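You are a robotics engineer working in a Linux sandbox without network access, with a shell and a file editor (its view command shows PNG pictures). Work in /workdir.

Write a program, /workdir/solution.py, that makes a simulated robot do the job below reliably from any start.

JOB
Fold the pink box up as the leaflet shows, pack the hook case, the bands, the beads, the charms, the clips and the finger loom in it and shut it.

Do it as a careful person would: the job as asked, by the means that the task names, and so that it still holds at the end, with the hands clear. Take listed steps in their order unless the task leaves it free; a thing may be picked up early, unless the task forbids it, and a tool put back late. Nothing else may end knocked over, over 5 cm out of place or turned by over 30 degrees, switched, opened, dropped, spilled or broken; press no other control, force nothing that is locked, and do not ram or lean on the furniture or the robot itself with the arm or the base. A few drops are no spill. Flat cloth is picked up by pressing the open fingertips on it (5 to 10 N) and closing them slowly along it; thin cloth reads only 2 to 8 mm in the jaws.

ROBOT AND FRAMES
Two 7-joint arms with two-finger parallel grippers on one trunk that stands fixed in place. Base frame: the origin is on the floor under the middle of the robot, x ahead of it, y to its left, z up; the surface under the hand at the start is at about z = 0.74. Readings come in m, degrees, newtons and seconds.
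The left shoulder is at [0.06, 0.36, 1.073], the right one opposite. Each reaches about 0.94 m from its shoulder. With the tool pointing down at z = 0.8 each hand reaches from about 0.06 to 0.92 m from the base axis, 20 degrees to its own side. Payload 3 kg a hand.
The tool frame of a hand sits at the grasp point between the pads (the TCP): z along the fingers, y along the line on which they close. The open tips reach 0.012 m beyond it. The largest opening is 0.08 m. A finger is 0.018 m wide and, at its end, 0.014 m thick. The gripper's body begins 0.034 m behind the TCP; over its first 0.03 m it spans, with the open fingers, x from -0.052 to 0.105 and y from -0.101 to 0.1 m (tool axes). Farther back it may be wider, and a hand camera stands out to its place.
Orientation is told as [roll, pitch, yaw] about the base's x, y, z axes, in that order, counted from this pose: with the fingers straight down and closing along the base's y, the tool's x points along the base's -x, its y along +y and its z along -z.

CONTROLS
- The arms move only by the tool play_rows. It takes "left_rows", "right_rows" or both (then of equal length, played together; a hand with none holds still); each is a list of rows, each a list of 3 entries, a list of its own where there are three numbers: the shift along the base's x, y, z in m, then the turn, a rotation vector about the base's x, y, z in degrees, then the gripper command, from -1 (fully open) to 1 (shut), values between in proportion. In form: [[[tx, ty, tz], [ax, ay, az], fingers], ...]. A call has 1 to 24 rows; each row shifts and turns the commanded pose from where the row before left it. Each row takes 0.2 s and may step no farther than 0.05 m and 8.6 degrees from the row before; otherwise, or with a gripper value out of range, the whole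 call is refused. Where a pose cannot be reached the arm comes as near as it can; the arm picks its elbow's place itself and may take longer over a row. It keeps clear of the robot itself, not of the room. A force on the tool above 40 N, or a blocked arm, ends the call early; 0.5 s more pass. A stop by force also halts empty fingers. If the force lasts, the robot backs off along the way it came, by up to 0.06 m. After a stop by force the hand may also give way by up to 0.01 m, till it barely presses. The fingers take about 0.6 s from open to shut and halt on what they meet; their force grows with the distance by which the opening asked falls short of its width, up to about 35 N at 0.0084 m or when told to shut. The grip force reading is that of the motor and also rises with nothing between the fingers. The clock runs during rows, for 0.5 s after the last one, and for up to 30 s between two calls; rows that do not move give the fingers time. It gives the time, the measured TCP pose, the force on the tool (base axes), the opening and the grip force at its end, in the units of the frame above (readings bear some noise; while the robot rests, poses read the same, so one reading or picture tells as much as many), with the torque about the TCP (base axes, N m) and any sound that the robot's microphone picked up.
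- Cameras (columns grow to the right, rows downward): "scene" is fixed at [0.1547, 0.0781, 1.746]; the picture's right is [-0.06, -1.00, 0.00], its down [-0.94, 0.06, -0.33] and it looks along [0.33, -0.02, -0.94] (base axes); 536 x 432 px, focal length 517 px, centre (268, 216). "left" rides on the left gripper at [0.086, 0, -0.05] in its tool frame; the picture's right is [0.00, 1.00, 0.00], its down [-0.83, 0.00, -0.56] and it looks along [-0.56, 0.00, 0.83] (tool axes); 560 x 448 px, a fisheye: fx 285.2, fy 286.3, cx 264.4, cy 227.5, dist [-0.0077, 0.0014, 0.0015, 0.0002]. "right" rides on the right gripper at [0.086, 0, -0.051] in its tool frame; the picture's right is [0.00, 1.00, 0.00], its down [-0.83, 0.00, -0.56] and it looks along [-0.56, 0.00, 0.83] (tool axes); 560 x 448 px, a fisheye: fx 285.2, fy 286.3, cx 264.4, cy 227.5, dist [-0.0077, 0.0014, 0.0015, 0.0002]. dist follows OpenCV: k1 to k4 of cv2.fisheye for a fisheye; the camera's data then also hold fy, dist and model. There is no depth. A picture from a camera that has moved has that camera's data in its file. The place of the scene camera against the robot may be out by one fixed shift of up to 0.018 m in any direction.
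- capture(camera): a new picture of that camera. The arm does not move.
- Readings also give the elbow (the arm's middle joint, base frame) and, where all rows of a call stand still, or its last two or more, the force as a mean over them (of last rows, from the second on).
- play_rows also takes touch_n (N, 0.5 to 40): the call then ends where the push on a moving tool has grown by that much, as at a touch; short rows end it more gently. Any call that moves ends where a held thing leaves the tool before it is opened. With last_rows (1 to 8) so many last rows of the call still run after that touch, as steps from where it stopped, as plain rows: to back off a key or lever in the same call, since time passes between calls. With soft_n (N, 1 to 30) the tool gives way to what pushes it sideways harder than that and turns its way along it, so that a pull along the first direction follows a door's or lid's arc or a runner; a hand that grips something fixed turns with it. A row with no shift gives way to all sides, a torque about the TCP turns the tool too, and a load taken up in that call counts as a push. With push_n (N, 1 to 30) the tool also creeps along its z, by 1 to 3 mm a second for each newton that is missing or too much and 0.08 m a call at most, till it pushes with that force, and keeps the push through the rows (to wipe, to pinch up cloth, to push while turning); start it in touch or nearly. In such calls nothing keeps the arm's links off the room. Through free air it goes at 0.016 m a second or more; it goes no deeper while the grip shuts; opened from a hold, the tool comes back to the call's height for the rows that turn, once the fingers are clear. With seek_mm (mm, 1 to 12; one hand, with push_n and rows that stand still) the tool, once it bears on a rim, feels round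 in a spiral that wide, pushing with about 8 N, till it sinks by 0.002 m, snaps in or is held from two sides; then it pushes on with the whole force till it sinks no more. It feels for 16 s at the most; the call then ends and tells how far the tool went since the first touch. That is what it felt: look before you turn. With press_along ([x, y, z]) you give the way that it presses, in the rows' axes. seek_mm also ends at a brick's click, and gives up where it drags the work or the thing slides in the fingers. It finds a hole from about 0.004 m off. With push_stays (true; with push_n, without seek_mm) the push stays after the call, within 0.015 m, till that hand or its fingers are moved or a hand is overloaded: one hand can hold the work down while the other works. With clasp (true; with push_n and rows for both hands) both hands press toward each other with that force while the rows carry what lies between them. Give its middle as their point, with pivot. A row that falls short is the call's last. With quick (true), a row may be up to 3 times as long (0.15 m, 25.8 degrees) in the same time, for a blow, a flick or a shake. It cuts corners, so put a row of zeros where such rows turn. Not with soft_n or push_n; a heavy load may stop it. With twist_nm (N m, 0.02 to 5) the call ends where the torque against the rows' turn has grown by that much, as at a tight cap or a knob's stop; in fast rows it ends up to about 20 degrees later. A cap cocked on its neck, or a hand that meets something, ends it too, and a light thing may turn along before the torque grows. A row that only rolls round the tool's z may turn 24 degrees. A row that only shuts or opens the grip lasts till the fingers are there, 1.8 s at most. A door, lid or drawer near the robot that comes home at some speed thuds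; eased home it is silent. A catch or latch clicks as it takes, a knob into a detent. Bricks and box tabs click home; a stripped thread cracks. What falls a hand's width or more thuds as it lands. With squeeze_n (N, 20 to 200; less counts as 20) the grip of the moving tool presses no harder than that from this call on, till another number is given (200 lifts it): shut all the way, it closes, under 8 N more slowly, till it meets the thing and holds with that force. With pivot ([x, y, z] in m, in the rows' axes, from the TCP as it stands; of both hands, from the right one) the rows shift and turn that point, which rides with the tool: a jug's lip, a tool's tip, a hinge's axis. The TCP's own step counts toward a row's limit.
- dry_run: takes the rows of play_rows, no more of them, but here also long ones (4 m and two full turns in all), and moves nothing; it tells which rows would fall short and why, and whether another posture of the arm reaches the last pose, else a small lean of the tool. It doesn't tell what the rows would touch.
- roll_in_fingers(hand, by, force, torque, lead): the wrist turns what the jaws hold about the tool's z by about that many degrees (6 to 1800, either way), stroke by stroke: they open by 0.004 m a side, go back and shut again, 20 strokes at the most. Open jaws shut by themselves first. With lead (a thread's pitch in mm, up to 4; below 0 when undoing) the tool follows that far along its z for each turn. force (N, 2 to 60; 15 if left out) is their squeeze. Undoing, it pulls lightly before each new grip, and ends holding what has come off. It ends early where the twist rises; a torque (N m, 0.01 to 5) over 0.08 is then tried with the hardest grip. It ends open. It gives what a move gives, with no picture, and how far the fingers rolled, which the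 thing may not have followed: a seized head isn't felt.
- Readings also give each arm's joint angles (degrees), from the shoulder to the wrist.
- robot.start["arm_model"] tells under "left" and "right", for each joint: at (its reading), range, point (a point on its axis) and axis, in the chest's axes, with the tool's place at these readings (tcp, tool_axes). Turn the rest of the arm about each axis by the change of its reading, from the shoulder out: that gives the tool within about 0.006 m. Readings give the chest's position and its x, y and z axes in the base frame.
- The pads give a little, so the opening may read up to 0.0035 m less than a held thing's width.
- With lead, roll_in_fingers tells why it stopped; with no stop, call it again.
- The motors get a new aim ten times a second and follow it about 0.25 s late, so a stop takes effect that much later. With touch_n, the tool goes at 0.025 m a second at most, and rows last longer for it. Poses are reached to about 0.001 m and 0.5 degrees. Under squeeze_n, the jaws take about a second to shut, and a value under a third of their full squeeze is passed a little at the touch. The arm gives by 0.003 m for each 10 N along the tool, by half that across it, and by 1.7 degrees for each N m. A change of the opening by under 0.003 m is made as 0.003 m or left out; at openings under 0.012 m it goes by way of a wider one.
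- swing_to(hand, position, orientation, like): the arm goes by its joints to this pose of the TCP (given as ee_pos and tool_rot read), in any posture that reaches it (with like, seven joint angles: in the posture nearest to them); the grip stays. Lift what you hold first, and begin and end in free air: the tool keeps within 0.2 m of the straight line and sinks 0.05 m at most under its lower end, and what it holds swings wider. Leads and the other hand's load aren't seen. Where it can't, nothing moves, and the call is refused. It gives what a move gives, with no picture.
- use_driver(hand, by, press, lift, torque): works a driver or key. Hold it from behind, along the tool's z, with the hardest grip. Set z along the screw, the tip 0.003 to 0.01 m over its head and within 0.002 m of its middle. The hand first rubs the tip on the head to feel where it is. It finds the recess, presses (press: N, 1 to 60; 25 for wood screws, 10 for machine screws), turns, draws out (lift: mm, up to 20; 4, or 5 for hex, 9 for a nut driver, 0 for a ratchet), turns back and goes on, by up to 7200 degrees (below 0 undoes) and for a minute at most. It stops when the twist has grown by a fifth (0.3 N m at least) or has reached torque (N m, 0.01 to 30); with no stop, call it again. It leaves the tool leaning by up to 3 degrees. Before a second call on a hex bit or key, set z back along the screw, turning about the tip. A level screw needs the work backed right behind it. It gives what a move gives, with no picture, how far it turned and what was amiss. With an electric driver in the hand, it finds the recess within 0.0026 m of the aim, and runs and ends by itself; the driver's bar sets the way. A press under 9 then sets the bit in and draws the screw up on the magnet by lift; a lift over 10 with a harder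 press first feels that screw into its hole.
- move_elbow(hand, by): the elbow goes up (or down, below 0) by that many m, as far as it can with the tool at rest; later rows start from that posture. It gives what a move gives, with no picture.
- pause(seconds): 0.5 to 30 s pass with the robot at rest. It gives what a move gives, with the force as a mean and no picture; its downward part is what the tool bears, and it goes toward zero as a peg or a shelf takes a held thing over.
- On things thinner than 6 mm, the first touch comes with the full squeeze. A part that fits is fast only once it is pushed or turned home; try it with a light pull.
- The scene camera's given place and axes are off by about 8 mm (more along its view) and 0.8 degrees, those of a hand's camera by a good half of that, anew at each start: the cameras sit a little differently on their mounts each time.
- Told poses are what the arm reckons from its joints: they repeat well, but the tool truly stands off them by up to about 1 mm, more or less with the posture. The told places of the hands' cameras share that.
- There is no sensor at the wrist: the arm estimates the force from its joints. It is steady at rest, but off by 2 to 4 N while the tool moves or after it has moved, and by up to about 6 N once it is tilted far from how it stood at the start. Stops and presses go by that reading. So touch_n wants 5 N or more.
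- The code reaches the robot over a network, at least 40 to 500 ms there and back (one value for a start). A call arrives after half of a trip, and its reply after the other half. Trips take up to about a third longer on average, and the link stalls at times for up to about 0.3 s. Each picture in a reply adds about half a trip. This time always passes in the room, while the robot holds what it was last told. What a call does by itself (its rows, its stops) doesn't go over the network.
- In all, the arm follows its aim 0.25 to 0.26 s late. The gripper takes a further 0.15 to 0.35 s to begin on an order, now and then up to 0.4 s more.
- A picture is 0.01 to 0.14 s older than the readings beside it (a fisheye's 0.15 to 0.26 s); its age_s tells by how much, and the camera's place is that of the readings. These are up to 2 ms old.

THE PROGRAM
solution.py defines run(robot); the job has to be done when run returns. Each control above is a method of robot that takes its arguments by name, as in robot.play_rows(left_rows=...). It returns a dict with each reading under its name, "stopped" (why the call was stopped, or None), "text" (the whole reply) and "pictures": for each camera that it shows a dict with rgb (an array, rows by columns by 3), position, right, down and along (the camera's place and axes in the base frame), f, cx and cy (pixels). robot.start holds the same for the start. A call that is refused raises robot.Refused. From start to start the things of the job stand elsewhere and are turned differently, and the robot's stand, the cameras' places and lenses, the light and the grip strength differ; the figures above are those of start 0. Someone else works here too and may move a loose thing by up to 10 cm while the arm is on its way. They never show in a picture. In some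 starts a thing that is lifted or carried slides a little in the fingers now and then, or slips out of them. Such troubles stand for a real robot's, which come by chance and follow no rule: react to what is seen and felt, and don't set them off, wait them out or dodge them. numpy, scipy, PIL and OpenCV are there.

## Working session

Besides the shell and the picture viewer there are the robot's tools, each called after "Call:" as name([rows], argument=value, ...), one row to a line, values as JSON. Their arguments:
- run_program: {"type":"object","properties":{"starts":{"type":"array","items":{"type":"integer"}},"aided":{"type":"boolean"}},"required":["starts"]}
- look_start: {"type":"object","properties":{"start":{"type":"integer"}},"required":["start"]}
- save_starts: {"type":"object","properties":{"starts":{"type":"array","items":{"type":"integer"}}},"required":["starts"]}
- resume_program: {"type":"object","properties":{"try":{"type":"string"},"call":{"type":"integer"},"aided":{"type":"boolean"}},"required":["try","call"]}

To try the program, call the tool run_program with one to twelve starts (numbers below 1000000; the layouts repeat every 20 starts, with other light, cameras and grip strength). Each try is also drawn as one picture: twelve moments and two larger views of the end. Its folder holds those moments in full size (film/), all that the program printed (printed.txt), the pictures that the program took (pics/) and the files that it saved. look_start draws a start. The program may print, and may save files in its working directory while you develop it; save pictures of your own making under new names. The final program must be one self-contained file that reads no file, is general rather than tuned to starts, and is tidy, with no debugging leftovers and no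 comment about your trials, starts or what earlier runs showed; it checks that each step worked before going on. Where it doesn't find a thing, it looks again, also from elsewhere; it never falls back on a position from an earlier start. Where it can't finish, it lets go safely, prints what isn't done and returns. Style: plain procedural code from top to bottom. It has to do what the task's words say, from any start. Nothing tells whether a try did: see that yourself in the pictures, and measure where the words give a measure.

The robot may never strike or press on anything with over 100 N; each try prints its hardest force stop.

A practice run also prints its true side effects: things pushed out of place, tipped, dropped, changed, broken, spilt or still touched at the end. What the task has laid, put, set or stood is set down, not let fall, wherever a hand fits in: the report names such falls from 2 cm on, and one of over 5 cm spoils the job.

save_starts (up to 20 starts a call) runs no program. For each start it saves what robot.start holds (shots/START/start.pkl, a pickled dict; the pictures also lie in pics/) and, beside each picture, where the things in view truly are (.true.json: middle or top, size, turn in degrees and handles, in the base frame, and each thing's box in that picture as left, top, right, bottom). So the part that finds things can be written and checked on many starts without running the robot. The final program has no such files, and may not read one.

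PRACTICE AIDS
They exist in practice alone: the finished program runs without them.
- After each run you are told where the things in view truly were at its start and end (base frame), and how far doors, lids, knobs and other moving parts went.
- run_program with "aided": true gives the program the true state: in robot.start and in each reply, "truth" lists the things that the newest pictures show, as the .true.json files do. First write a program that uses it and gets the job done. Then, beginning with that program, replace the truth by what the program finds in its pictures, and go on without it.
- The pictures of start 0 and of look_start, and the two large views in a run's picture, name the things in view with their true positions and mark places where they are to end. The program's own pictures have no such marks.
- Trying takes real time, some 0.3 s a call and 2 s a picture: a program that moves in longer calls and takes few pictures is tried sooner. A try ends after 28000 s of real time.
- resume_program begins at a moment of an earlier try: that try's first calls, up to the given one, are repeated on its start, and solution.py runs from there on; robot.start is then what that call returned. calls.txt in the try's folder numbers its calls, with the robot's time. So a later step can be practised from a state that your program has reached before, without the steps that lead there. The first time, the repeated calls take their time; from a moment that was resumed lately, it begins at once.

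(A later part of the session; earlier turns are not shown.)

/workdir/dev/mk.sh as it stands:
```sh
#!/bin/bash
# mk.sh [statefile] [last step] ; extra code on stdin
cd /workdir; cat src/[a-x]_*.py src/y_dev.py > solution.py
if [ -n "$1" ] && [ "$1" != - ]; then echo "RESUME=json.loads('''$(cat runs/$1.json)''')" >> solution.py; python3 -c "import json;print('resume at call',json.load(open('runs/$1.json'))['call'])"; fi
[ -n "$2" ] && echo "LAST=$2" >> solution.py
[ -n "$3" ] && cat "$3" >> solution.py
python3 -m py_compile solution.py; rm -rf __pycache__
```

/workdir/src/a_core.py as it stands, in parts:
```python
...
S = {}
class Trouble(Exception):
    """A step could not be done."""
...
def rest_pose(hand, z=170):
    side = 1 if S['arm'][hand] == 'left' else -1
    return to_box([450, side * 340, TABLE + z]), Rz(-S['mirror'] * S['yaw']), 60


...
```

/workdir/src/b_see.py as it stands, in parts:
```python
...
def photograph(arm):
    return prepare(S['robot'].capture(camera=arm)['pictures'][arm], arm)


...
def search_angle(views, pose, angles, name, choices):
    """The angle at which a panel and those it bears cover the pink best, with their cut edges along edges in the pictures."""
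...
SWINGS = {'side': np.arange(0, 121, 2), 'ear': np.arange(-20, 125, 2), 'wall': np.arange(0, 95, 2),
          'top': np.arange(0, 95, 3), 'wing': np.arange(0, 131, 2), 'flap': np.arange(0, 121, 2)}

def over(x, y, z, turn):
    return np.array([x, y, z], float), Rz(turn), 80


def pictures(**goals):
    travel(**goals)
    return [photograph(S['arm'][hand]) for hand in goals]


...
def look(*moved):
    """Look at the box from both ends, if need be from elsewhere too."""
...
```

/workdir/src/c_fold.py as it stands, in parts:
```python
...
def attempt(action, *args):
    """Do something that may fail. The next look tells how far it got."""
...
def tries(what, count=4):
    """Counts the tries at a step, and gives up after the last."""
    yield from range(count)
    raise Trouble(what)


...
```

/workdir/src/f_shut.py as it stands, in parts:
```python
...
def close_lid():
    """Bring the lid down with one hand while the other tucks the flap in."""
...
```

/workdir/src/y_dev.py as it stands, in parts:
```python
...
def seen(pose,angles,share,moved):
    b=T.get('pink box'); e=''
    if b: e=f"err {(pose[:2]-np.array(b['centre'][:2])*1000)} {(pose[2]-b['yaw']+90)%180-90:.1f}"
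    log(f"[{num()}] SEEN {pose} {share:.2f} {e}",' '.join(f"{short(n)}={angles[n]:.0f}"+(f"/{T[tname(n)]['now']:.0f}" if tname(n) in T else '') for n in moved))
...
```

```bash
cd /workdir; cat src/e_pack.py src/f_shut.py src/g_main.py src/y_dev.py
```

```text
# ---------------------------------------------------------------- moving the things and the blank

# name, its spot in the tray, the hand's turn there, how far from its middle it is held
PACKING = [('charms', (46.5, -5), 0, 0), ('bands', (-46.5, -5), 0, 0), ('beads', (0, -5), 0, 0),
           ('finger loom', (39, 20), 0, -13), ('clips', (-40, 17), 35, 0), ('hook case', (8, 48), 0, -12)]
HOLD = 4.5


def thing_pose(name):
    """A thing's middle and turn in the box's frame."""
    x, y, yaw = S['things'][name]
    return to_box([x, y, TABLE]), S['mirror'] * (yaw - S['yaw'])


def footprint(name):
    thing, (middle, turn) = THINGS[name], thing_pose(name)
    if thing['length'] == thing['grip']:
        return middle + disc(thing['grip'] / 2, 0)[::3]
    return middle + np.array([[x, y * thing['grip'] / 2, 0] for y in (-1, 1)
                              for x in np.linspace(-0.5, 0.5, 5) * thing['length']]) @ Rz(turn).T


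def room(points, obstacles):
    """The least distance from any of the points to the convex hull of any obstacle; below 0 inside one."""
    hulls = [cv2.convexHull(np.float32(obstacle)[:, :2].copy()) for obstacle in obstacles]
    return min([-cv2.pointPolygonTest(hull, (float(p[0]), float(p[1])), True) for hull in hulls for p in points] + [999])


def leaflet_ground(back):
    """The ground that the leaflet covers, from that far behind its foot."""
    along = (S['leaflet'][1] - S['leaflet'][0]) / 420
    return to_box([[*(end + depth * along[::-1] * [1, -1]), TABLE] for end in S['leaflet'] for depth in (back, 200)])


def neighbours(name):
    return [footprint(each) for each in S['things'] if each != name]


def nearest_hand(name):
    return 'lid' if (S['things'][name][1] > 0) == (S['mirror'] > 0) else 'front'


def needs_lean(name):
    """Whether a thing lies where no hand can take it from straight above."""
    return within_reach(nearest_hand(name), (thing_pose(name)[0], np.eye(3), 0))[1][2, 2] < cos(3)


def plan_grip(hand, name, offset):
    """The upright pose in which to take a thing, turned so that fingers and hand have the most room."""
    thing, (middle, turn) = THINGS[name], thing_pose(name)
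    out = 1 if hand == 'front' else -1
    if thing['length'] > thing['grip']:
        turns = [out * ((out * turn + 60) % 180 - 60)]
    elif needs_lean(name):
        turns = np.degrees(np.arctan2(*from_shoulder(hand, middle)[1::-1])) + np.array([-10, 0, 10])
    else:
        turns = out * np.arange(-45, 106, 15)
    body = np.array([[x, y, 0] for x in (-35, 52) for y in (-101, -50, 0, 50, 101)] + [[-105, -20, 0], [-105, 20, 0]])
    others, plans = neighbours(name), []
    for turn in turns:
        for spare in (20, 12):
            gap, tip = thing['grip'] + spare, middle + Rz(turn) @ [offset, 0, HOLD + 2 * needs_lean(name)]
            fingers = np.array([[x, side * (gap / 2 + y), 0] for x in (-9, 0, 9) for y in (0, 15) for side in (-1, 1)])
            free = min(room(tip + fingers @ Rz(turn).T, others), 6) + min(room(tip + body @ Rz(turn).T, [leaflet_ground(22)]), 15)
            plans.append((free + spare / 10 - abs(turn) / 100, (tip, Rz(turn), gap)))
    return max(plans, key=lambda plan: plan[0])[1]


def pick(name, offset):
    """Look at a thing from close by and grip it. Returns the hand, and the upright pose that the grip stands for."""
    for _ in tries(f'the {name} cannot be picked up', 6):
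        hand, expected = nearest_hand(name), S['things'][name]
        retire(other(hand))
        views = pictures(**{hand: raised(plan_grip(hand, name, offset), 115)})
        found = find_thing(views, name)
        if found is None:
            search_for(name)
            continue
        note_things(views)
        seen_thing(name)  #DEV
        if np.linalg.norm(found[:2] - expected[:2]) > 30:
            continue
        pose = plan_grip(hand, name, offset)
        move(**{hand: [within_reach(hand, raised(pose, z)) for z in (50, 30)]})
        if not move(step=5, turn=3, options=dict(touch_n=10), **{hand: [within_reach(hand, pose)]}):
            grip(hand, 0, dict(squeeze_n=25))
            if abs(opening(hand) - THINGS[name]['grip'] + 1) < 3:
                return hand, pose
            grip(hand, pose[2])


def in_fingers(hand, name):
    """Where the held thing's colour is in the hand's picture."""
    view = photograph(S['arm'][hand])
    x, y = np.int32(project(view, measured(S['arm'][hand])[0]))
    moments = cv2.moments(coloured(view, name, 0.35)[y - 90:y + 110, x - 70:x + 70])
    return np.array([moments['m10'], moments['m01']]) / max(moments['m00'], 1)


def carry(name, spot, turn, offset, floor):
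    """Take a thing to a spot and set it down. Returns the hand, or None if the thing slipped on the way."""
    hand, upright = pick(name, offset)
    before = in_fingers(hand, name)
    goal = (np.array([*spot, floor + upright[0][2] + 0.3]) + Rz(turn) @ [offset, 0, 0],
            Rz(turn) @ upright[1].T @ aimed(hand)[1], 0)
    stop = travel(z=68, carrying=True, **{hand: raised(goal, 68)})
    log('INHAND', name, before, in_fingers(hand, name) - before)  #DEV
    stop = stop or move(step=20, carrying=True, **{hand: [raised(goal, floor + 32)]})
    stop = stop or move(step=5, options=dict(touch_n=10), carrying=True, **{hand: [goal]})
    if stop and 'left the tool' in stop:
        return None
    grip(hand, opening(hand) + 7)
    move(step=15, **{hand: [raised(aimed(hand), 34)]})
    S['things'][name] = np.array([*to_world([*spot, 0])[:2], S['yaw'] + S['mirror'] * turn])
    return hand


def blank_ground(pose, margin):
    """The ground that a flat blank with that pose covers, with a margin."""
    corners = np.array([[x, y, 0] for x, y in symmetric([(77, -174), (129, -129), (129, 122), (116, 229), (61, 290)])])
    corners = (corners[:, None] + disc(margin, 0)[::4]).reshape(-1, 3)
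    return to_box(corners @ (Rz(pose[2]) @ S['flip']).T + [*pose[:2], TABLE])


def park(name, keep_free):
    """Move a thing to the nearest bare spot off the ground that is to be kept free."""
    start, radius, spots = thing_pose(name)[0], THINGS[name]['length'] / 2, []
    others = neighbours(name)
    for x in range(260, 760, 20):
        for y in range(-520, 621, 20):
            spot = to_box([x, y, TABLE])
            if (on_table((x, y), radius + 25) and 380 < np.hypot(x - 60, abs(y) - 360) < 680 and y * S['things'][name][1] > 0
                    and room([spot], keep_free) > radius + 12 and room([spot], others) > radius + 30
                    and room([spot], [leaflet_ground(0)]) > 115):
                busy = S['clutter'][int((x - PLAN[0, 0, 0]) / GRID), int((y - PLAN[0, 0, 1]) / GRID)]
                spots.append((np.linalg.norm(spot - start) + 2000 * busy, tuple(spot[:2])))
    if not spots:
        raise Trouble(f'there is no room to put the {name} aside')
    carry(name, min(spots)[1], 0, 0, 0)


def clear_way(goal=None):
    """Put aside whatever lies where the blank is, where it is to go, or where the fingers need room. Tells if any did."""
    for again in tries('the table round the blank cannot be cleared', 10):
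        last = S['pose'] if goal is None else goal
        keep_free = [np.vstack([blank_ground(S['pose'], 20), blank_ground(last, 45)]) if goal is not None else blank_ground(last, 28)]
        in_the_way = [name for name in S['things'] if name not in S['packed'] and room(footprint(name), keep_free) < 0]
        if not in_the_way:
            if again and goal is None:
                look()
            return again > 0
        park(max(in_the_way, key=lambda name: room(footprint(name), neighbours(name))), keep_free)


def slide_blank(goal):
    """Press on both ends of the blank and take it to that pose."""
    for hand, y, turn in (('front', -110, 45), ('lid', 170, -45)):
        hold_down(hand, 30, y, within_reach(hand, over(30, y, 50, turn))[1], 9, 0)
    paths = {hand: [] for hand in S['arm']}
    for part in np.linspace(0, 1, 5)[1:]:
        x, y, yaw = S['pose'] + part * (goal - S['pose'])
        for hand, path in paths.items():
            (tip, tilt, gap), turn = aimed(hand), Rz(S['mirror'] * (yaw - S['yaw']))
            path.append((to_box([x, y, TABLE]) + turn @ tip, turn @ tilt, gap))
    move(step=12, turn=3, **paths)
    S['pose'] = goal.copy()
    move(step=10, **{hand: [raised(aimed(hand), 20)] for hand in paths})
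    set_frame(*goal, S['mirror'])


def place_blank():
    """Bring the blank square to the robot, where both hands reach all round it, and sight the cameras in on it."""
    for _ in tries('the blank cannot be slid into place', 6):
        set_frame(*S['place'], S['mirror'])
        clear_way(S['place'])
        set_frame(*S['pose'], S['mirror'])
        views = look()
        if np.all(np.abs(S['pose'] - S['place']) < [10, 15, 3.5]):
            break
        attempt(slide_blank, S['place'])
    views += pictures(front=over(-10, -70, 150, 45), lid=over(-10, 190, 150, -45))
    views += pictures(front=over(-30, -70, 170, 0), lid=over(-30, 190, 170, 0))
    S['pose'], _, share = fit_box(views, S['pose'], {}, reaches=(6, 3, 2), calibrate=True)
    seen(S['pose'], {}, share, ())  #DEV
    set_frame(*S['pose'], S['mirror'])


# ---------------------------------------------------------------- packing

def nudge(hand, x, y0, y1):
    """Push a jar toward the front wall with the shut fingers."""
    high = np.array([x, y0 + 42, 34.0]), np.eye(3), 0
    grip(hand, 0)
    move(step=14, **{hand: [high]})
    move(step=7, **{hand: [raised(high, 9)]})
    move(step=6, **{hand: [(np.array([x, y1 + 35.5, 9]), np.eye(3), 0), (np.array([x, y1 + 40, 9]), np.eye(3), 0)]})


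def pack():
    for name, spot, turn, offset in PACKING:
        for _ in tries(f'the {name} is not packed'):
            if needs_lean(name):
                park(name, [blank_ground(S['pose'], 28)])
            hand = carry(name, spot, turn, offset, 3)
            if hand:
                break
        S['packed'].append(name)
        if THINGS[name]['grip'] > 40:
            nudge(hand, *spot, -33)
    views = pictures(**{hand: over(26, 0, 150, 0)})
    for name in THINGS:
        found = find_thing(views, name, 3)
        if found is not None:
            S['things'][name] = found
            seen_thing(name)  #DEV
        log('PACKED', name, None if found is None else thing_pose(name))  #DEV
    look()


# ---------------------------------------------------------------- shutting

def slide_tray(goal):
    """Take the tray by its front wall to that pose."""
    travel(front=(np.array([0, -68.0, 33]), np.eye(3), 34))
    grip('front', 0, dict(squeeze_n=20))
    held = aimed('front')
    S['pose'] = goal.copy()
    set_frame(*goal, S['mirror'])
    move(step=20, turn=3, front=[held])
    grip('front', 34)


def crease_wing(panel, height):
    """Bend a wing right over, down to that height above the lid, so that it comes to rest just past upright."""
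    pin_beside(panel)
    hand, lean = panel['hand'], panel['lean']
    if S['angles'].get(panel['name'], 0) < 25:
        panel = raise_edge(panel, 100)
    else:
        first = S['angles'][panel['name']] - 15
        travel(**{hand: push_pose(panel, first, lean, 7, -8)})
        move(step=7, **{hand: [push_pose(panel, a, lean, 7, 3) for a in sweep(first, 100)]})
    flat = panel_pose(panel, [-17, 0, height], [9, 0, 0], Ry(lean))
    move(step=7, **{hand: [push_pose(panel, a, lean, 7, 3) for a in sweep(100, 140)] + [shifted(flat, [0, 0, 5]), flat]})
    wait(2.5)
    move(step=10, **{hand: [shifted(flat, [0, 0, 8])] + [push_pose(panel, a, lean, 7) for a in sweep(135, 80, 14)]})


def crease_flap():
    """Bend the flap no farther than upright, so that it will spring against the front wall and hold the lid."""
    retire('lid')
    hold_down('front', 0, 145, Rx(18) @ Rz(90), 28)
    ease_off([raise_edge(FLAP, 92)], 92, [FLAP['lean']])


def fold_lid_edges():
    attempt(slide_tray, np.array([min(max(S['place'][0], 440), S['place'][0] + 45), -115 * S['mirror'], 0]))
    look()
    for panel in (FAR_WING, NEAR_WING):
        for again in tries(f"the {panel['name']} does not stay upright"):
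            attempt(crease_wing, panel, max(7 - 2.5 * again, 0))
            S['angles'][panel['name']] = 90
            look(panel['name'])
            if S['angles'][panel['name']] > 86:
                break
    for _ in tries('the flap is not folded'):
        attempt(crease_flap)
        S['angles']['flap'] = 44
        look('flap')
        if S['angles']['flap'] > 30:
            break


def on_lid(total, along, out=0.0):
    """A point on the lid's outside, when the lid stands at that angle to the table and the back wall has gone first."""
    return np.array([0, 71.6, 1.5]) + Rx(min(0.87 * total, 90)) @ [0, 46.8, 0] + Rx(total) @ [0, along, -out]


def flap_pose(total, flap, lean=30):
    """Both fingers behind the flap, which stands at that angle to the lid."""
    _, y, z = on_lid(total, 133.2)
    tip, tilt, _ = push_pose(dict(FLAP, at=(0, y)), total + flap, lean, 22)
    return tip + [0, 0, z - 1.5], tilt, 50


def lid_pose(total, along, lean):
    """Open jaws, their one finger on the lid's outside and the other behind it."""
    out = 1.5 + 14 * max(sin(total + lean - 180), 0) + (133.2 - along) * max(-cos(total + lean), 0) * (total + lean < 90)
    return on_lid(total, along, out) + Rx(-lean) @ [0, 54, 0], Rx(-lean), 80


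def straddle_pose(total):
    """Open jaws, one finger behind the back wall and the other on top of the lid."""
    back, hinge, along = np.array([0, 74.5, 42.0]), on_lid(total, 0, 1.5), Rx(total)[:, 1]
    ahead = (back - hinge) @ along
    top = hinge + along * (ahead + np.sqrt(ahead ** 2 + 80 ** 2 - (back - hinge) @ (back - hinge)))
    return (back + top) / 2, Rx(-np.degrees(np.arcsin((top - back)[2] / 80))), 80


def tuck_pose(total, flap, lean=30, reach=30.0):
    """Both fingertips on the outside of the flap, that far from its crease."""
    out = 1.5 + (FLAP['width'] - reach) * np.tan(np.radians(max(270 - lean - total - flap, 0)))
    corner = on_lid(total, 133.2) + [0, 3.3, 0] + Rx(total + flap) @ [0, reach, -out]
    return corner - Rx(lean) @ [0, 9, 0], Rx(lean) @ Rz(90), 50


def hold_tray():
    top = np.array([0, -73, 58.0]), Rx(35) @ Rz(90), 60
    travel(front=top)
    move(step=3, front=[raised(top, 42)])


def raise_back():
    """Lift the lid by its flap until the back wall stands, and let it spring back part of the way."""
    hold_tray()
    travel(lid=shifted(flap_pose(0, 40), [0, 12, 0]))
    move(step=5, lid=[flap_pose(0, 45), flap_pose(2, 62)])
    move(step=14, lid=[flap_pose(t, 62) for t in sweep(2, 108)])
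    wait(2)
    move(step=14, lid=[flap_pose(t, np.interp(t, [45, 105], [45, 60])) for t in sweep(108, 40)])
    move(step=20, lid=[shifted(aimed('lid'), [0, 25, 0])])


def close_lid():
    """Bring the lid down with one hand while the other tucks the flap in."""
    first = lid_pose(35, 122, 40)
    move(step=20, lid=[shifted(first, [0, 25, 25]), first])
    move(step=14, lid=[lid_pose(t, 122, 38) for t in sweep(35, 117)])
    move(step=10, lid=[lid_pose(120, 88, 40), lid_pose(134, 88, 45)])
    away = shifted(aimed('front'), [0, -10, 20])
    move(step=14, front=[away, shifted(away, [0, -55, 5]), shifted(tuck_pose(150, 45), [0, -25, 5]), tuck_pose(150, 45)],
         lid=[lid_pose(134, 88, 45), straddle_pose(142), straddle_pose(150), straddle_pose(150)])
    tuck = (150, 58), (151, 72), (153, 86), (155, 96), (158, 98), (161, 98), (162, 98)
    for total, flap in tuck:
        move(step=4, front=[tuck_pose(total, flap)], lid=[straddle_pose(total - 1)])
    move(step=3, lid=[straddle_pose(165), straddle_pose(167)])
    move(step=4, front=[shifted(aimed('front'), [0, -16, 5]), shifted(aimed('front'), [0, -60, 15])])
    move(step=4, lid=[straddle_pose(t) for t in (172, 177, 182)])
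    wait(3)
    move(step=3, lid=[shifted(aimed('lid'), [0, 4, 20])])


def shut():
    raise_back()
    close_lid()
    S['angles'].update({'back wall': 87, 'lid': 93, 'flap': 86})
    look()
    pictures(front=over(-120, -20, 120, 0), lid=rest_pose('lid'))


# ---------------------------------------------------------------- the job

STEPS = [(survey, 'finding the box and the things'), (place_blank, 'laying the blank straight'),
         (fold_sides, 'raising the sides'), (fold_all_ears, 'folding the ears'), (fold_front, 'rolling the front wall'),
         (pack, 'packing'), (fold_lid_edges, 'folding the wings and the flap'), (shut, 'shutting the lid')]


def run(robot):
    begin(robot)
    for number, (step, _) in enumerate(STEPS):
        if skip(number):  #DEV
            continue  #DEV
        try:
            step()
        except (Trouble, robot.Refused) as trouble:
            print(f'Stopped: {trouble}. Not done: ' + ', '.join(what for _, what in STEPS[number:]) + '.')
            break
    else:
        print('The box is folded, packed and shut.')
    retire('front', 'lid')
    finish()  #DEV


np.set_printoptions(precision=1,suppress=True,linewidth=200,legacy='1.25')
import json,sys,pickle
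_f=open('log.txt','w'); T={}; _g=open('joints.txt','w')
RESUME=None; LAST=99; OFF=0
def log(*a): print(*a,file=_f,flush=True)
def short(n): return ''.join(w[:2] for w in n.split())
def tname(n):
    m=S['mirror']>0
    return 'pink box '+n.replace('far ','right ' if m else 'left ').replace('near ','left ' if m else 'right ').replace('wing','lid wing').replace('flap','lid flap')
def note(r):
    new=[t['name'] for t in r.get('truth',[])]; s=''
    for t in r.get('truth',[]):
        o=T.get(t['name'])
        if o and 'centre' in t and 'carry' not in S.get('fn','') and 'slide' not in S.get('fn','') and 'nudge' not in S.get('fn','') and not t['name'].startswith('pink box ') and np.linalg.norm(np.subtract(o['centre'],t['centre']))>.012 and S['last'].get('left_finger_gap') and t['name']!=S.get('inhand'): s+=f" MOVED {t['name']} {np.round(np.subtract(t['centre'],o['centre'])*1000)}"
        if t.get('tilt',0)>12: s+=f" TILT {t['name']} {t['tilt']}"
        T[t['name']]=t
    if not new or 'origin' not in S: return ''
    s+=' '+' '.join(f"{short(n)}={T[tname(n)]['now']:.0f}" for n in PANELS if tname(n) in new and abs(T[tname(n)].get('now',0)-S['angles'].get(n,0))>4)
    if 'pink box' in new: b=T['pink box']; s+=f" |{np.round(to_box(np.array(b['centre'])*1000)).astype(int)} {(b['yaw']-S['yaw']+90)%180-90:.0f} {b['tilt']}"
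    return s
def num(): return S['robot']._n-1+OFF
def trace(hs):
    r=S['last']; s=''
    print(json.dumps({k:v for k,v in r.items() if k.startswith(('left','right','time'))}|{'n':num()},default=lambda a:a.tolist()),file=_g,flush=True)
    for h in hs: s+=f" {h[0]}{where(h)[0]} F{np.round(force(h)).astype(int)} g{opening(h):.0f}"
    extra=[l[:160] for l in r['text'].split('\n') if not l.startswith(('left_','right_','chest','time','left joints','right joints','stops so far'))]
    fr=sys._getframe(1); names=[]
    while fr and fr.f_code.co_name!='run':
        if fr.f_code.co_name not in ('move','<dictcomp>','<listcomp>'): names.append(fr.f_code.co_name)
        fr=fr.f_back
    S['fn']=' '.join(names)
    log(f"[{num()}] {'<'.join(names[:2])}{s}",extra or '',note(r))
def photograph(arm):
    r=S['robot'].capture(camera=arm); log(f"[{num()}] cap",arm,note(r)); return prepare(r['pictures'][arm],arm)
def seen(pose,angles,share,moved):
    b=T.get('pink box'); e=''
    if b: e=f"err {(pose[:2]-np.array(b['centre'][:2])*1000)} {(pose[2]-b['yaw']+90)%180-90:.1f}"
    log(f"[{num()}] SEEN {pose} {share:.2f} {e}",' '.join(f"{short(n)}={angles[n]:.0f}"+(f"/{T[tname(n)]['now']:.0f}" if tname(n) in T else '') for n in moved))
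def seen_thing(n):
    t=T.get(n)
    if t: log(f"[{num()}] THING {n} err {S['things'][n][:2]-np.array(t['centre'][:2])*1000} {(S['things'][n][2]-t['yaw']+90)%180-90 if n[0] in 'hf' else 0:.0f}")
def skip(number):
    global OFF
    if RESUME:
        if number==0:
            st=RESUME['S']; OFF=RESUME['call']
            S.update(mount={k:np.array(v) for k,v in st['mount'].items()},things={k:np.array(v) for k,v in st['things'].items()},angles=st['angles'],packed=st['packed'],edge=st['edge'],clutter=np.zeros(PLAN.shape[:2]),**{k:np.array(st[k]) for k in ('pose','place','leaflet')})
            set_frame(*S['pose'],st['mirror']); note(S['last'])
        if number<RESUME['step']: return True
    if number:
        json.dump(dict(step=number,call=num(),S={k:S[k] for k in ('mount','things','angles','packed','edge','pose','place','leaflet','mirror')}),open(f'state{number}.json','w'),default=lambda a:a.tolist())
    if number==1: log('PLACE',S['place'],'edge',S['edge'][0],'leaflet',S['leaflet'].ravel(),'mirror',S['mirror'])
    log(f"[{num()}] STEP {number} t={S['last']['time']:.0f}")
    return number>LAST
def finish():
    r=S['robot'].capture(camera='scene'); note(r); log('END',f"t={S['last']['time']:.0f}",' '.join(f"{short(n)}={T[tname(n)]['now']:.0f}" for n in PANELS if tname(n) in T and 'now' in T[tname(n)]))
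_print=print
def print(*a,**k):
    if 'file' not in k: log('PRINT',*a)
    _print(*a,**k)
```

```bash
cd /workdir; python3 - <<'E'
import re
p='src/f_shut.py'; s=open(p).read()
s=s.replace("total + flap, lean, 22)","total + flap, lean, np.interp(total + flap, [45, 62], [12, 22]))")
s=s[:s.index("def shut():")]+'''def angle_of(views, name):
    S['angles'][name] = search_angle(views, S['pose'], S['angles'], name, SWINGS[name.split()[-1]])
    seen(S['pose'], S['angles'], 0, [name])  #DEV
    return S['angles'][name]


def shut():
    for _ in tries('the back wall is not raised'):
        attempt(raise_back)
        views = [photograph(S['arm']['front'])]
        if angle_of(views, 'back wall') > 25:
            break
        look('flap')
    close_lid()
    S['angles'].update({'back wall': 87, 'lid': 93, 'flap': 86})
    look('lid', 'back wall')
    pictures(front=over(-120, -20, 120, 0), lid=rest_pose('lid'))
    if S['angles']['back wall'] + S['angles']['lid'] < 172:
        raise Trouble('the lid does not stay shut')
'''
open(p,'w').write(s)
p='src/b_see.py'; s=open(p).read()
s=s.replace("'flap': np.arange(0, 121, 2)}","'flap': np.arange(0, 121, 2),\n          'lid': np.arange(0, 101, 2)}")
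open(p,'w').write(s)
E
dev/mk.sh; cat dev/sum.sh dev/last.sh; ls runs | tail -5
```

```text
#!/bin/bash
# sum.sh pattern dirs...
p=$1; shift
for d in "$@"; do echo == $d; grep -E "$p" $d/log.txt | sed -E 's/\[ +/[/g; s/ +/ /g; s/\(the readings are from after the stop\)//; s/the force on the tool passed its limit/LIMIT/; s/out of reach, approached as far as the arm can/OOR/; s/; the commanded pose.*//' | cut -c1-210 | grep -v "Trying again: a hand" | head -${N:-50}; done
#!/bin/bash
d=${1:-$(ls -d /workdir/runs/* | sort -V | tail -1)}; echo $d
grep -v -P "^\[[0-9]+\] (travel|wait) [^']*$" $d/log.txt | sed -E 's/\[ +/[/g; s/ +/ /g; s/\. / /g; s/\.\]/]/g' | cut -c1-250; ls $d/pics | grep png | grep -v 000_ | tr '\n' ' '
066_start19
066_start2
066_start6
066_start8
067_start0
```

Call:
run_program(starts=[102,106,115,118,119,128], aided=true)

```text
start 102: the program ran to its end; ended at 716 s after 374 calls; force stops 0; side effects: none; picture: runs/068_start102/film.png
truly, at the start (base frame, m): pink box middle [0.435, -0.028, 0.741], turned 5.0 degrees; hook case middle [0.502, -0.383, 0.748], turned -13.0 degrees; pink box inside top [0.434, -0.026, 0.743], turned 5.0 degrees; bands middle [0.314, 0.225, 0.75], turned -45.0 degrees; beads middle [0.484, 0.33, 0.75], turned -19.0 degrees; charms middle [0.604, 0.226, 0.75], turned 70.0 degrees; clips middle [0.367, -0.353, 0.748], turned -118.0 degrees; finger loom middle [0.435, -0.311, 0.751], turned -40.0 degrees; leaflet middle [0.721, -0.151, 0.873], turned -101.0 degrees; pink box right lid wing middle [0.513, 0.168, 0.741], turned to 0.0 degrees (shut 90.0, open 0.0); pink box lid middle [0.419, 0.157, 0.741], turned to -0.0 degrees (shut 90.0, open 0.0); pink box right back ear middle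 [0.531, 0.076, 0.741], turned to 0.0 degrees (shut 90.0, open 0.0); pink box lid flap middle [0.412, 0.242, 0.741], turned to 0.0 degrees (shut 90.0, open 0.0); pink box right front ear middle [0.548, -0.116, 0.741], turned to -0.0 degrees (shut 90.0, open 0.0); pink box back wall middle [0.426, 0.067, 0.741], turned to -0.0 degrees (shut 90.0, open 0.0); pink box inner wall middle [0.447, -0.176, 0.741], turned to 0.0 degrees (shut 90.0, open 0.0)
truly, at the end (base frame, m): pink box middle [0.444, -0.114, 0.741], turned 0.0 degrees; pink box inside top [0.444, -0.112, 0.743], turned 0.0 degrees; pink box wall top middle [0.443, -0.182, 0.789], turned to 87.8 degrees (shut 90.0, open 0.0); pink box front wall middle [0.443, -0.185, 0.765], turned to 89.4 degrees (shut 90.0, open 0.0); pink box inner wall middle [0.443, -0.178, 0.766], turned to 91.4 degrees (shut 90.0, open 0.0); pink box lid flap middle [0.443, -0.174, 0.767], turned to 85.9 degrees (shut 90.0, open 0.0); pink box lid middle [0.444, -0.107, 0.787], turned to 93.8 degrees (shut 90.0, open 0.0); pink box right side middle [0.525, -0.114, 0.765], turned to 89.4 degrees (shut 90.0, open 0.0); pink box left side middle [0.362, -0.113, 0.765], turned to 89.4 degrees (shut 90.0, open 0.0); pink box left lid wing middle [0.366, -0.109, 0.769], turned to 87.7 degrees (shut 90.0, open 0.0); pink box back wall middle [0.444, -0.041, 0.765], turned to 87.4 degrees (shut 90.0, open 0.0); leaflet middle [0.721, -0.151, 0.873], turned -101.0 degrees; pink box left back ear middle [0.389, -0.045, 0.765], turned to 89.4 degrees (shut 90.0, open 0.0)
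truly, parts that move: pink box right lid wing turns from 90 (shut) to 0 (open) degrees: 0 at the start, 0 to 155 on the way, 87.8 at the end; pink box lid turns from 90 (shut) to 0 (open) degrees: -0 at the start, -0.1 to 93.8 on the way, 93.8 at the end; pink box right back ear turns from 90 (shut) to 0 (open) degrees: 0 at the start, -21.5 to 158.7 on the way, 89.4 at the end; pink box lid flap turns from 90 (shut) to 0 (open) degrees: 0 at the start, 0 to 104.6 on the way, 85.9 at the end; pink box right front ear turns from 90 (shut) to 0 (open) degrees: -0 at the start, -21.1 to 145.5 on the way, 89.6 at the end; pink box back wall turns from 90 (shut) to 0 (open) degrees: -0 at the start, -0.4 to 90.6 on the way, 87.4 at the end; pink box inner wall turns from 90 (shut) to 0 (open) degrees: 0 at the start, 0 to 107 on the way, 91.4 at the end; pink box wall top turns from 90 (shut) to 0 (open) degrees: -0 at the start, -0.3 to 97.6 on the way, 87.8 at the end
The box is folded, packed and shut.

start 106: the program ran to its end; ended at 839 s after 424 calls; force stops 3, the hardest at 46 N; side effects: none; picture: runs/068_start106/film.png
truly, at the start (base frame, m): pink box middle [0.369, 0.067, 0.741], turned -16.0 degrees; hook case middle [0.54, -0.113, 0.748], turned -123.0 degrees; pink box inside top [0.369, 0.069, 0.743], turned -16.0 degrees; bands middle [0.581, 0.491, 0.75], turned 32.0 degrees; beads middle [0.382, 0.446, 0.75], turned -19.0 degrees; charms middle [0.458, 0.495, 0.75], turned 23.0 degrees; clips middle [0.434, -0.182, 0.748], turned 75.0 degrees; finger loom middle [0.352, -0.252, 0.751], turned -109.0 degrees; pink box lid flap middle [0.443, 0.328, 0.741], turned to 0.0 degrees (shut 90.0, open 0.0); pink box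 lid middle [0.419, 0.246, 0.741], turned to 0.0 degrees (shut 90.0, open 0.0); pink box right lid wing middle [0.511, 0.223, 0.741], turned to 0.0 degrees (shut 90.0, open 0.0); pink box left lid wing middle [0.329, 0.274, 0.741], turned to 0.0 degrees (shut 90.0, open 0.0); pink box right front ear middle [0.443, -0.055, 0.741], turned to -0.0 degrees (shut 90.0, open 0.0); pink box back wall middle [0.395, 0.159, 0.741], turned to -0.0 degrees (shut 90.0, open 0.0); pink box wall top middle [0.335, -0.05, 0.741], turned to -0.0 degrees (shut 90.0, open 0.0); pink box front wall middle [0.343, -0.024, 0.741], turned to -0.0 degrees (shut 90.0, open 0.0)
truly, at the end (base frame, m): pink box middle [0.443, -0.122, 0.741], turned 0.0 degrees; hook case middle [0.452, -0.07, 0.751], turned 179.0 degrees; pink box inside top [0.443, -0.12, 0.743], turned 0.0 degrees; bands middle [0.395, -0.154, 0.753], turned 29.0 degrees; beads middle [0.443, -0.154, 0.753], turned -17.0 degrees; charms middle [0.491, -0.154, 0.753], turned 27.0 degrees; clips middle [0.403, -0.102, 0.751], turned 111.0 degrees; finger loom middle [0.481, -0.1, 0.754], turned -179.0 degrees; pink box wall top middle [0.442, -0.19, 0.788], turned to 94.1 degrees (shut 90.0, open 0.0); pink box front wall middle [0.442, -0.193, 0.765], turned to 89.4 degrees (shut 90.0, open 0.0); pink box inner wall middle [0.442, -0.186, 0.765], turned to 85.1 degrees (shut 90.0, open 0.0); pink box right side middle [0.524, -0.122, 0.765], turned to 89.6 degrees (shut 90.0, open 0.0); pink box left side middle [0.361, -0.121, 0.765], turned to 89.6 degrees (shut 90.0, open 0.0); pink box lid flap middle [0.443, -0.043, 0.921], turned to 54.8 degrees (shut 90.0, open 0.0); leaflet middle [0.706, 0.177, 0.873], turned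 -96.0 degrees; pink box right lid wing middle [0.521, -0.041, 0.846], turned to 88.6 degrees (shut 90.0, open 0.0)
truly, parts that move: pink box lid flap turns from 90 (shut) to 0 (open) degrees: 0 at the start, 0 to 97.7 on the way, 54.8 at the end; pink box lid turns from 90 (shut) to 0 (open) degrees: 0 at the start, 0 to 76.8 on the way, 76.8 at the end; pink box right lid wing turns from 90 (shut) to 0 (open) degrees: 0 at the start, 0 to 155.1 on the way, 88.6 at the end; pink box left lid wing turns from 90 (shut) to 0 (open) degrees: 0 at the start, 0 to 154 on the way, 88 at the end; pink box right front ear turns from 90 (shut) to 0 (open) degrees: -0 at the start, -24.4 to 145.7 on the way, 89.6 at the end; pink box back wall turns from 90 (shut) to 0 (open) degrees: -0 at the start, -0.2 to 90.6 on the way, 86.1 at the end; pink box wall top turns from 90 (shut) to 0 (open) degrees: -0 at the start, -0.3 to 96.9 on the way, 94.1 at the end; pink box front wall turns from 90 (shut) to 0 (open) degrees: -0 at the start, -0 to 90.9 on the way, 89.4 at the end
Trying again: a hand ran into something.
Trying again: a hand ran into something.
Stopped: a hand ran into something. Not done: shutting the lid.

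start 115: the program ran to its end; ended at 857 s after 442 calls; force stops 0; side effects: none; picture: runs/068_start115/film.png
truly, at the start (base frame, m): pink box middle [0.394, 0.063, 0.741], turned -6.0 degrees; hook case middle [0.468, -0.212, 0.748], turned -88.0 degrees; pink box inside top [0.394, 0.065, 0.743], turned -6.0 degrees; bands middle [0.603, 0.307, 0.75], turned -42.0 degrees; beads middle [0.294, 0.354, 0.75], turned 80.0 degrees; charms middle [0.26, 0.234, 0.75], turned 177.0 degrees; clips middle [0.291, -0.231, 0.748], turned 111.0 degrees; finger loom middle [0.401, -0.372, 0.751], turned 142.0 degrees; pink box right lid wing middle [0.508, 0.24, 0.741], turned to 0.0 degrees (shut 90.0, open 0.0); pink box lid flap middle [0.422, 0.332, 0.741], turned to 0.0 degrees (shut 90.0, open 0.0); leaflet middle [0.679, -0.021, 0.873], turned -106.0 degrees; pink box lid middle [0.413, 0.247, 0.741], turned to -0.0 degrees (shut 90.0, open 0.0); pink box right back ear middle [0.508, 0.146, 0.741], turned to 0.0 degrees (shut 90.0, open 0.0); pink box back wall middle [0.404, 0.158, 0.741], turned to -0.0 degrees (shut 90.0, open 0.0); pink box left lid wing middle [0.319, 0.26, 0.741], turned to 0.0 degrees (shut 90.0, open 0.0); pink box right front ear middle [0.488, -0.045, 0.741], turned to -0.0 degrees (shut 90.0, open 0.0)
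truly, at the end (base frame, m): pink box middle [0.389, -0.118, 0.741], turned -1.0 degrees; pink box inside top [0.389, -0.116, 0.743], turned -1.0 degrees; pink box wall top middle [0.388, -0.187, 0.789], turned to 88.0 degrees (shut 90.0, open 0.0); pink box front wall middle [0.388, -0.19, 0.765], turned to 89.4 degrees (shut 90.0, open 0.0); pink box inner wall middle [0.388, -0.183, 0.766], turned to 91.1 degrees (shut 90.0, open 0.0); pink box lid flap middle [0.388, -0.178, 0.767], turned to 85.8 degrees (shut 90.0, open 0.0); pink box right side middle [0.47, -0.119, 0.765], turned to 89.4 degrees (shut 90.0, open 0.0); pink box right lid wing middle [0.466, -0.115, 0.769], turned to 88.3 degrees (shut 90.0, open 0.0); pink box lid middle [0.389, -0.111, 0.787], turned to 93.8 degrees (shut 90.0, open 0.0); pink box left lid wing middle [0.312, -0.112, 0.769], turned to 91.1 degrees (shut 90.0, open 0.0); pink box left side middle [0.307, -0.117, 0.765], turned to 89.4 degrees (shut 90.0, open 0.0); pink box back wall middle [0.39, -0.045, 0.765], turned to 87.4 degrees (shut 90.0, open 0.0); leaflet middle [0.684, -0.019, 0.873], turned -105.0 degrees
truly, parts that move: pink box right lid wing turns from 90 (shut) to 0 (open) degrees: 0 at the start, 0 to 156.1 on the way, 88.3 at the end; pink box lid flap turns from 90 (shut) to 0 (open) degrees: 0 at the start, 0 to 102.9 on the way, 85.8 at the end; pink box lid turns from 90 (shut) to 0 (open) degrees: -0 at the start, -0 to 93.8 on the way, 93.8 at the end; pink box right back ear turns from 90 (shut) to 0 (open) degrees: 0 at the start, -24.8 to 161.7 on the way, 89.5 at the end; pink box back wall turns from 90 (shut) to 0 (open) degrees: -0 at the start, -0.2 to 90.6 on the way, 87.4 at the end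; pink box left lid wing turns from 90 (shut) to 0 (open) degrees: 0 at the start, 0 to 161.5 on the way, 91.1 at the end; pink box right front ear turns from 90 (shut) to 0 (open) degrees: -0 at the start, -24.4 to 147.9 on the way, 89.6 at the end; pink box right side turns from 90 (shut) to 0 (open) degrees: -0 at the start, -0 to 146.9 on the way, 89.4 at the end
The box is folded, packed and shut.

start 118: the program ran to its end; ended at 889 s after 428 calls; force stops 1, the hardest at 43 N; side effects: none; picture: runs/068_start118/film.png
truly, at the start (base frame, m): pink box middle [0.44, -0.078, 0.741], turned -157.0 degrees; hook case middle [0.342, -0.243, 0.748], turned -64.0 degrees; pink box inside top [0.441, -0.079, 0.743], turned -157.0 degrees; bands middle [0.306, 0.217, 0.75], turned -74.0 degrees; beads middle [0.414, 0.265, 0.75], turned -40.0 degrees; charms middle [0.549, 0.272, 0.75], turned 86.0 degrees; clips middle [0.266, -0.317, 0.748], turned 9.0 degrees; finger loom middle [0.348, -0.395, 0.751], turned 126.0 degrees; pink box left front ear middle [0.498, 0.054, 0.741], turned to -0.0 degrees (shut 90.0, open 0.0); pink box lid flap middle [0.548, -0.326, 0.741], turned to 0.0 degrees (shut 90.0, open 0.0); pink box lid middle [0.514, -0.247, 0.741], turned to 0.0 degrees (shut 90.0, open 0.0); pink box inner wall middle [0.381, 0.059, 0.741], turned to 0.0 degrees (shut 90.0, open 0.0); pink box right lid wing middle [0.429, -0.288, 0.741], turned to 0.0 degrees (shut 90.0, open 0.0); pink box wall top middle [0.392, 0.034, 0.741], turned to -0.0 degrees (shut 90.0, open 0.0); pink box front wall middle [0.402, 0.01, 0.741], turned to -0.0 degrees (shut 90.0, open 0.0); pink box left lid wing middle [0.602, -0.212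, 0.741], turned to 0.0 degrees (shut 90.0, open 0.0)
truly, at the end (base frame, m): pink box wall top middle [0.438, 0.204, 0.788], turned to 90.9 degrees (shut 90.0, open 0.0); pink box front wall middle [0.438, 0.207, 0.765], turned to 89.4 degrees (shut 90.0, open 0.0); pink box lid flap middle [0.44, 0.057, 0.917], turned to 68.7 degrees (shut 90.0, open 0.0); pink box left lid wing middle [0.517, 0.055, 0.847], turned to 90.0 degrees (shut 90.0, open 0.0); pink box right lid wing middle [0.363, 0.053, 0.847], turned to 88.4 degrees (shut 90.0, open 0.0); pink box lid middle [0.441, 0.036, 0.844], turned to 42.0 degrees (shut 90.0, open 0.0); pink box back wall middle [0.44, 0.048, 0.76], turned to 50.4 degrees (shut 90.0, open 0.0)
truly, parts that move: pink box left front ear turns from 90 (shut) to 0 (open) degrees: -0 at the start, -23.1 to 143.2 on the way, 89.6 at the end; pink box lid flap turns from 90 (shut) to 0 (open) degrees: 0 at the start, 0 to 125.2 on the way, 68.7 at the end; pink box lid turns from 90 (shut) to 0 (open) degrees: 0 at the start, -0.1 to 74.8 on the way, 42 at the end; pink box inner wall turns from 90 (shut) to 0 (open) degrees: 0 at the start, 0 to 107.1 on the way, 88.2 at the end; pink box right lid wing turns from 90 (shut) to 0 (open) degrees: 0 at the start, 0 to 154.6 on the way, 88.4 at the end; pink box wall top turns from 90 (shut) to 0 (open) degrees: -0 at the start, -0.3 to 98.1 on the way, 90.9 at the end; pink box front wall turns from 90 (shut) to 0 (open) degrees: -0 at the start, -0.1 to 91 on the way, 89.4 at the end; pink box left lid wing turns from 90 (shut) to 0 (open) degrees: 0 at the start, 0 to 157.4 on the way, 90 at the end
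Stopped: a hand ran into something. Not done: shutting the lid.

start 119: the program ran to its end; ended at 854 s after 430 calls; force stops 1, the hardest at 40 N; side effects: none; picture: runs/068_start119/film.png
truly, at the start (base frame, m): pink box middle [0.39, 0.061, 0.741], turned 26.0 degrees; hook case middle [0.449, -0.225, 0.748], turned -139.0 degrees; pink box inside top [0.389, 0.063, 0.743], turned 26.0 degrees; bands middle [0.353, 0.449, 0.75], turned -5.0 degrees; beads middle [0.537, 0.49, 0.75], turned -65.0 degrees; charms middle [0.525, 0.392, 0.75], turned 128.0 degrees; clips middle [0.292, -0.154, 0.748], turned 4.0 degrees; finger loom middle [0.314, -0.269, 0.751], turned 134.0 degrees; pink box right lid wing middle [0.394, 0.272, 0.741], turned to 0.0 degrees (shut 90.0, open 0.0); pink box inner wall middle [0.454, -0.073, 0.741], turned to 0.0 degrees (shut 90.0, open 0.0); pink box lid flap middle [0.273, 0.305, 0.741], turned to 0.0 degrees (shut 90.0, open 0.0); pink box wall top middle [0.443, -0.049, 0.741], turned to -0.0 degrees (shut 90.0, open 0.0); pink box front wall middle [0.431, -0.025, 0.741], turned to -0.0 degrees (shut 90.0, open 0.0); pink box lid middle [0.31, 0.228, 0.741], turned to -0.0 degrees (shut 90.0, open 0.0); pink box right back ear middle [0.444, 0.192, 0.741], turned to 0.0 degrees (shut 90.0, open 0.0); pink box right front ear middle [0.527, 0.019, 0.741], turned to -0.0 degrees (shut 90.0, open 0.0)
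truly, at the end (base frame, m): pink box middle [0.397, -0.115, 0.741], turned 0.0 degrees; pink box inside top [0.397, -0.113, 0.743], turned 0.0 degrees; pink box wall top middle [0.397, -0.184, 0.789], turned to 87.9 degrees (shut 90.0, open 0.0); pink box front wall middle [0.397, -0.187, 0.765], turned to 89.4 degrees (shut 90.0, open 0.0); pink box inner wall middle [0.397, -0.18, 0.766], turned to 91.2 degrees (shut 90.0, open 0.0); pink box lid flap middle [0.397, -0.175, 0.769], turned to 86.9 degrees (shut 90.0, open 0.0); pink box lid middle [0.397, -0.108, 0.788], turned to 92.7 degrees (shut 90.0, open 0.0); pink box right lid wing middle [0.474, -0.111, 0.771], turned to 88.2 degrees (shut 90.0, open 0.0); pink box right side middle [0.479, -0.115, 0.765], turned to 89.2 degrees (shut 90.0, open 0.0); pink box left lid wing middle [0.319, -0.111, 0.771], turned to 88.2 degrees (shut 90.0, open 0.0); pink box left side middle [0.315, -0.115, 0.765], turned to 89.2 degrees (shut 90.0, open 0.0); pink box back wall middle [0.397, -0.042, 0.765], turned to 87.3 degrees (shut 90.0, open 0.0); pink box left back ear middle [0.341, -0.047, 0.765], turned to 89.4 degrees (shut 90.0, open 0.0); leaflet middle [0.685, 0.032, 0.873], turned -105.0 degrees
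truly, parts that move: pink box right lid wing turns from 90 (shut) to 0 (open) degrees: 0 at the start, 0 to 156.1 on the way, 88.2 at the end; pink box inner wall turns from 90 (shut) to 0 (open) degrees: 0 at the start, 0 to 109.7 on the way, 91.2 at the end; pink box lid flap turns from 90 (shut) to 0 (open) degrees: 0 at the start, 0 to 101.5 on the way, 86.9 at the end; pink box wall top turns from 90 (shut) to 0 (open) degrees: -0 at the start, -0.2 to 91 on the way, 87.9 at the end; pink box front wall turns from 90 (shut) to 0 (open) degrees: -0 at the start, -0 to 91.3 on the way, 89.4 at the end; pink box lid turns from 90 (shut) to 0 (open) degrees: -0 at the start, -0.1 to 92.7 on the way, 92.7 at the end; pink box right back ear turns from 90 (shut) to 0 (open) degrees: 0 at the start, -19.5 to 162.9 on the way, 89.4 at the end; pink box right front ear turns from 90 (shut) to 0 (open) degrees: -0 at the start, -19.1 to 148.4 on the way, 89.6 at the end
Trying again: a hand ran into something.
The box is folded, packed and shut.

start 128: the program ran to its end; ended at 729 s after 418 calls; force stops 0; side effects: none; picture: runs/068_start128/film.png
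truly, at the start (base frame, m): pink box middle [0.604, -0.026, 0.741], turned -16.0 degrees; hook case middle [0.732, -0.243, 0.748], turned -72.0 degrees; pink box inside top [0.605, -0.024, 0.743], turned -16.0 degrees; bands middle [0.444, 0.082, 0.75], turned 131.0 degrees; beads middle [0.495, 0.386, 0.75], turned 154.0 degrees; charms middle [0.553, 0.284, 0.75], turned -47.0 degrees; clips middle [0.494, -0.248, 0.748], turned -36.0 degrees; finger loom middle [0.421, -0.082, 0.751], turned 52.0 degrees; pink box inner wall middle [0.564, -0.169, 0.741], turned to 0.0 degrees (shut 90.0, open 0.0); pink box wall top middle [0.571, -0.143, 0.741], turned to -0.0 degrees (shut 90.0, open 0.0); pink box front wall middle [0.578, -0.118, 0.741], turned to -0.0 degrees (shut 90.0, open 0.0); pink box right front ear middle [0.679, -0.148, 0.741], turned to -0.0 degrees (shut 90.0, open 0.0); pink box left front ear middle [0.477, -0.091, 0.741], turned to -0.0 degrees (shut 90.0, open 0.0); pink box right side middle [0.705, -0.054, 0.741], turned to -0.0 degrees (shut 90.0, open 0.0); pink box left side middle [0.503, 0.003, 0.741], turned to -0.0 degrees (shut 90.0, open 0.0); pink box lid flap middle [0.678, 0.235, 0.741], turned to 0.0 degrees (shut 90.0, open 0.0)
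truly, at the end (base frame, m): pink box middle [0.537, -0.122, 0.741], turned 0.0 degrees; pink box inside top [0.537, -0.121, 0.743], turned 0.0 degrees; bands middle [0.492, -0.152, 0.753], turned 135.0 degrees; pink box wall top middle [0.537, -0.191, 0.789], turned to 87.4 degrees (shut 90.0, open 0.0); pink box front wall middle [0.537, -0.194, 0.765], turned to 89.4 degrees (shut 90.0, open 0.0); pink box inner wall middle [0.537, -0.187, 0.766], turned to 91.7 degrees (shut 90.0, open 0.0); pink box lid flap middle [0.537, -0.183, 0.769], turned to 87.7 degrees (shut 90.0, open 0.0); pink box left side middle [0.455, -0.123, 0.765], turned to 89.2 degrees (shut 90.0, open 0.0); pink box left lid wing middle [0.46, -0.119, 0.771], turned to 88.9 degrees (shut 90.0, open 0.0); pink box lid middle [0.537, -0.116, 0.788], turned to 92.0 degrees (shut 90.0, open 0.0); pink box right side middle [0.619, -0.122, 0.765], turned to 89.2 degrees (shut 90.0, open 0.0); pink box left back ear middle [0.481, -0.054, 0.765], turned to 89.5 degrees (shut 90.0, open 0.0); pink box back wall middle [0.537, -0.05, 0.765], turned to 88.1 degrees (shut 90.0, open 0.0)
truly, parts that move: pink box inner wall turns from 90 (shut) to 0 (open) degrees: 0 at the start, 0 to 109 on the way, 91.7 at the end; pink box wall top turns from 90 (shut) to 0 (open) degrees: -0 at the start, -0.2 to 97.8 on the way, 87.4 at the end; pink box front wall turns from 90 (shut) to 0 (open) degrees: -0 at the start, -0 to 91.3 on the way, 89.4 at the end; pink box right front ear turns from 90 (shut) to 0 (open) degrees: -0 at the start, -21.6 to 144.3 on the way, 89.6 at the end; pink box left front ear turns from 90 (shut) to 0 (open) degrees: -0 at the start, -26.8 to 148 on the way, 89.6 at the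 end; pink box right side turns from 90 (shut) to 0 (open) degrees: -0 at the start, -0 to 145.9 on the way, 89.2 at the end; pink box left side turns from 90 (shut) to 0 (open) degrees: -0 at the start, -0 to 147.7 on the way, 89.2 at the end; pink box lid flap turns from 90 (shut) to 0 (open) degrees: 0 at the start, 0 to 111.5 on the way, 87.7 at the end
The box is folded, packed and shut.
```

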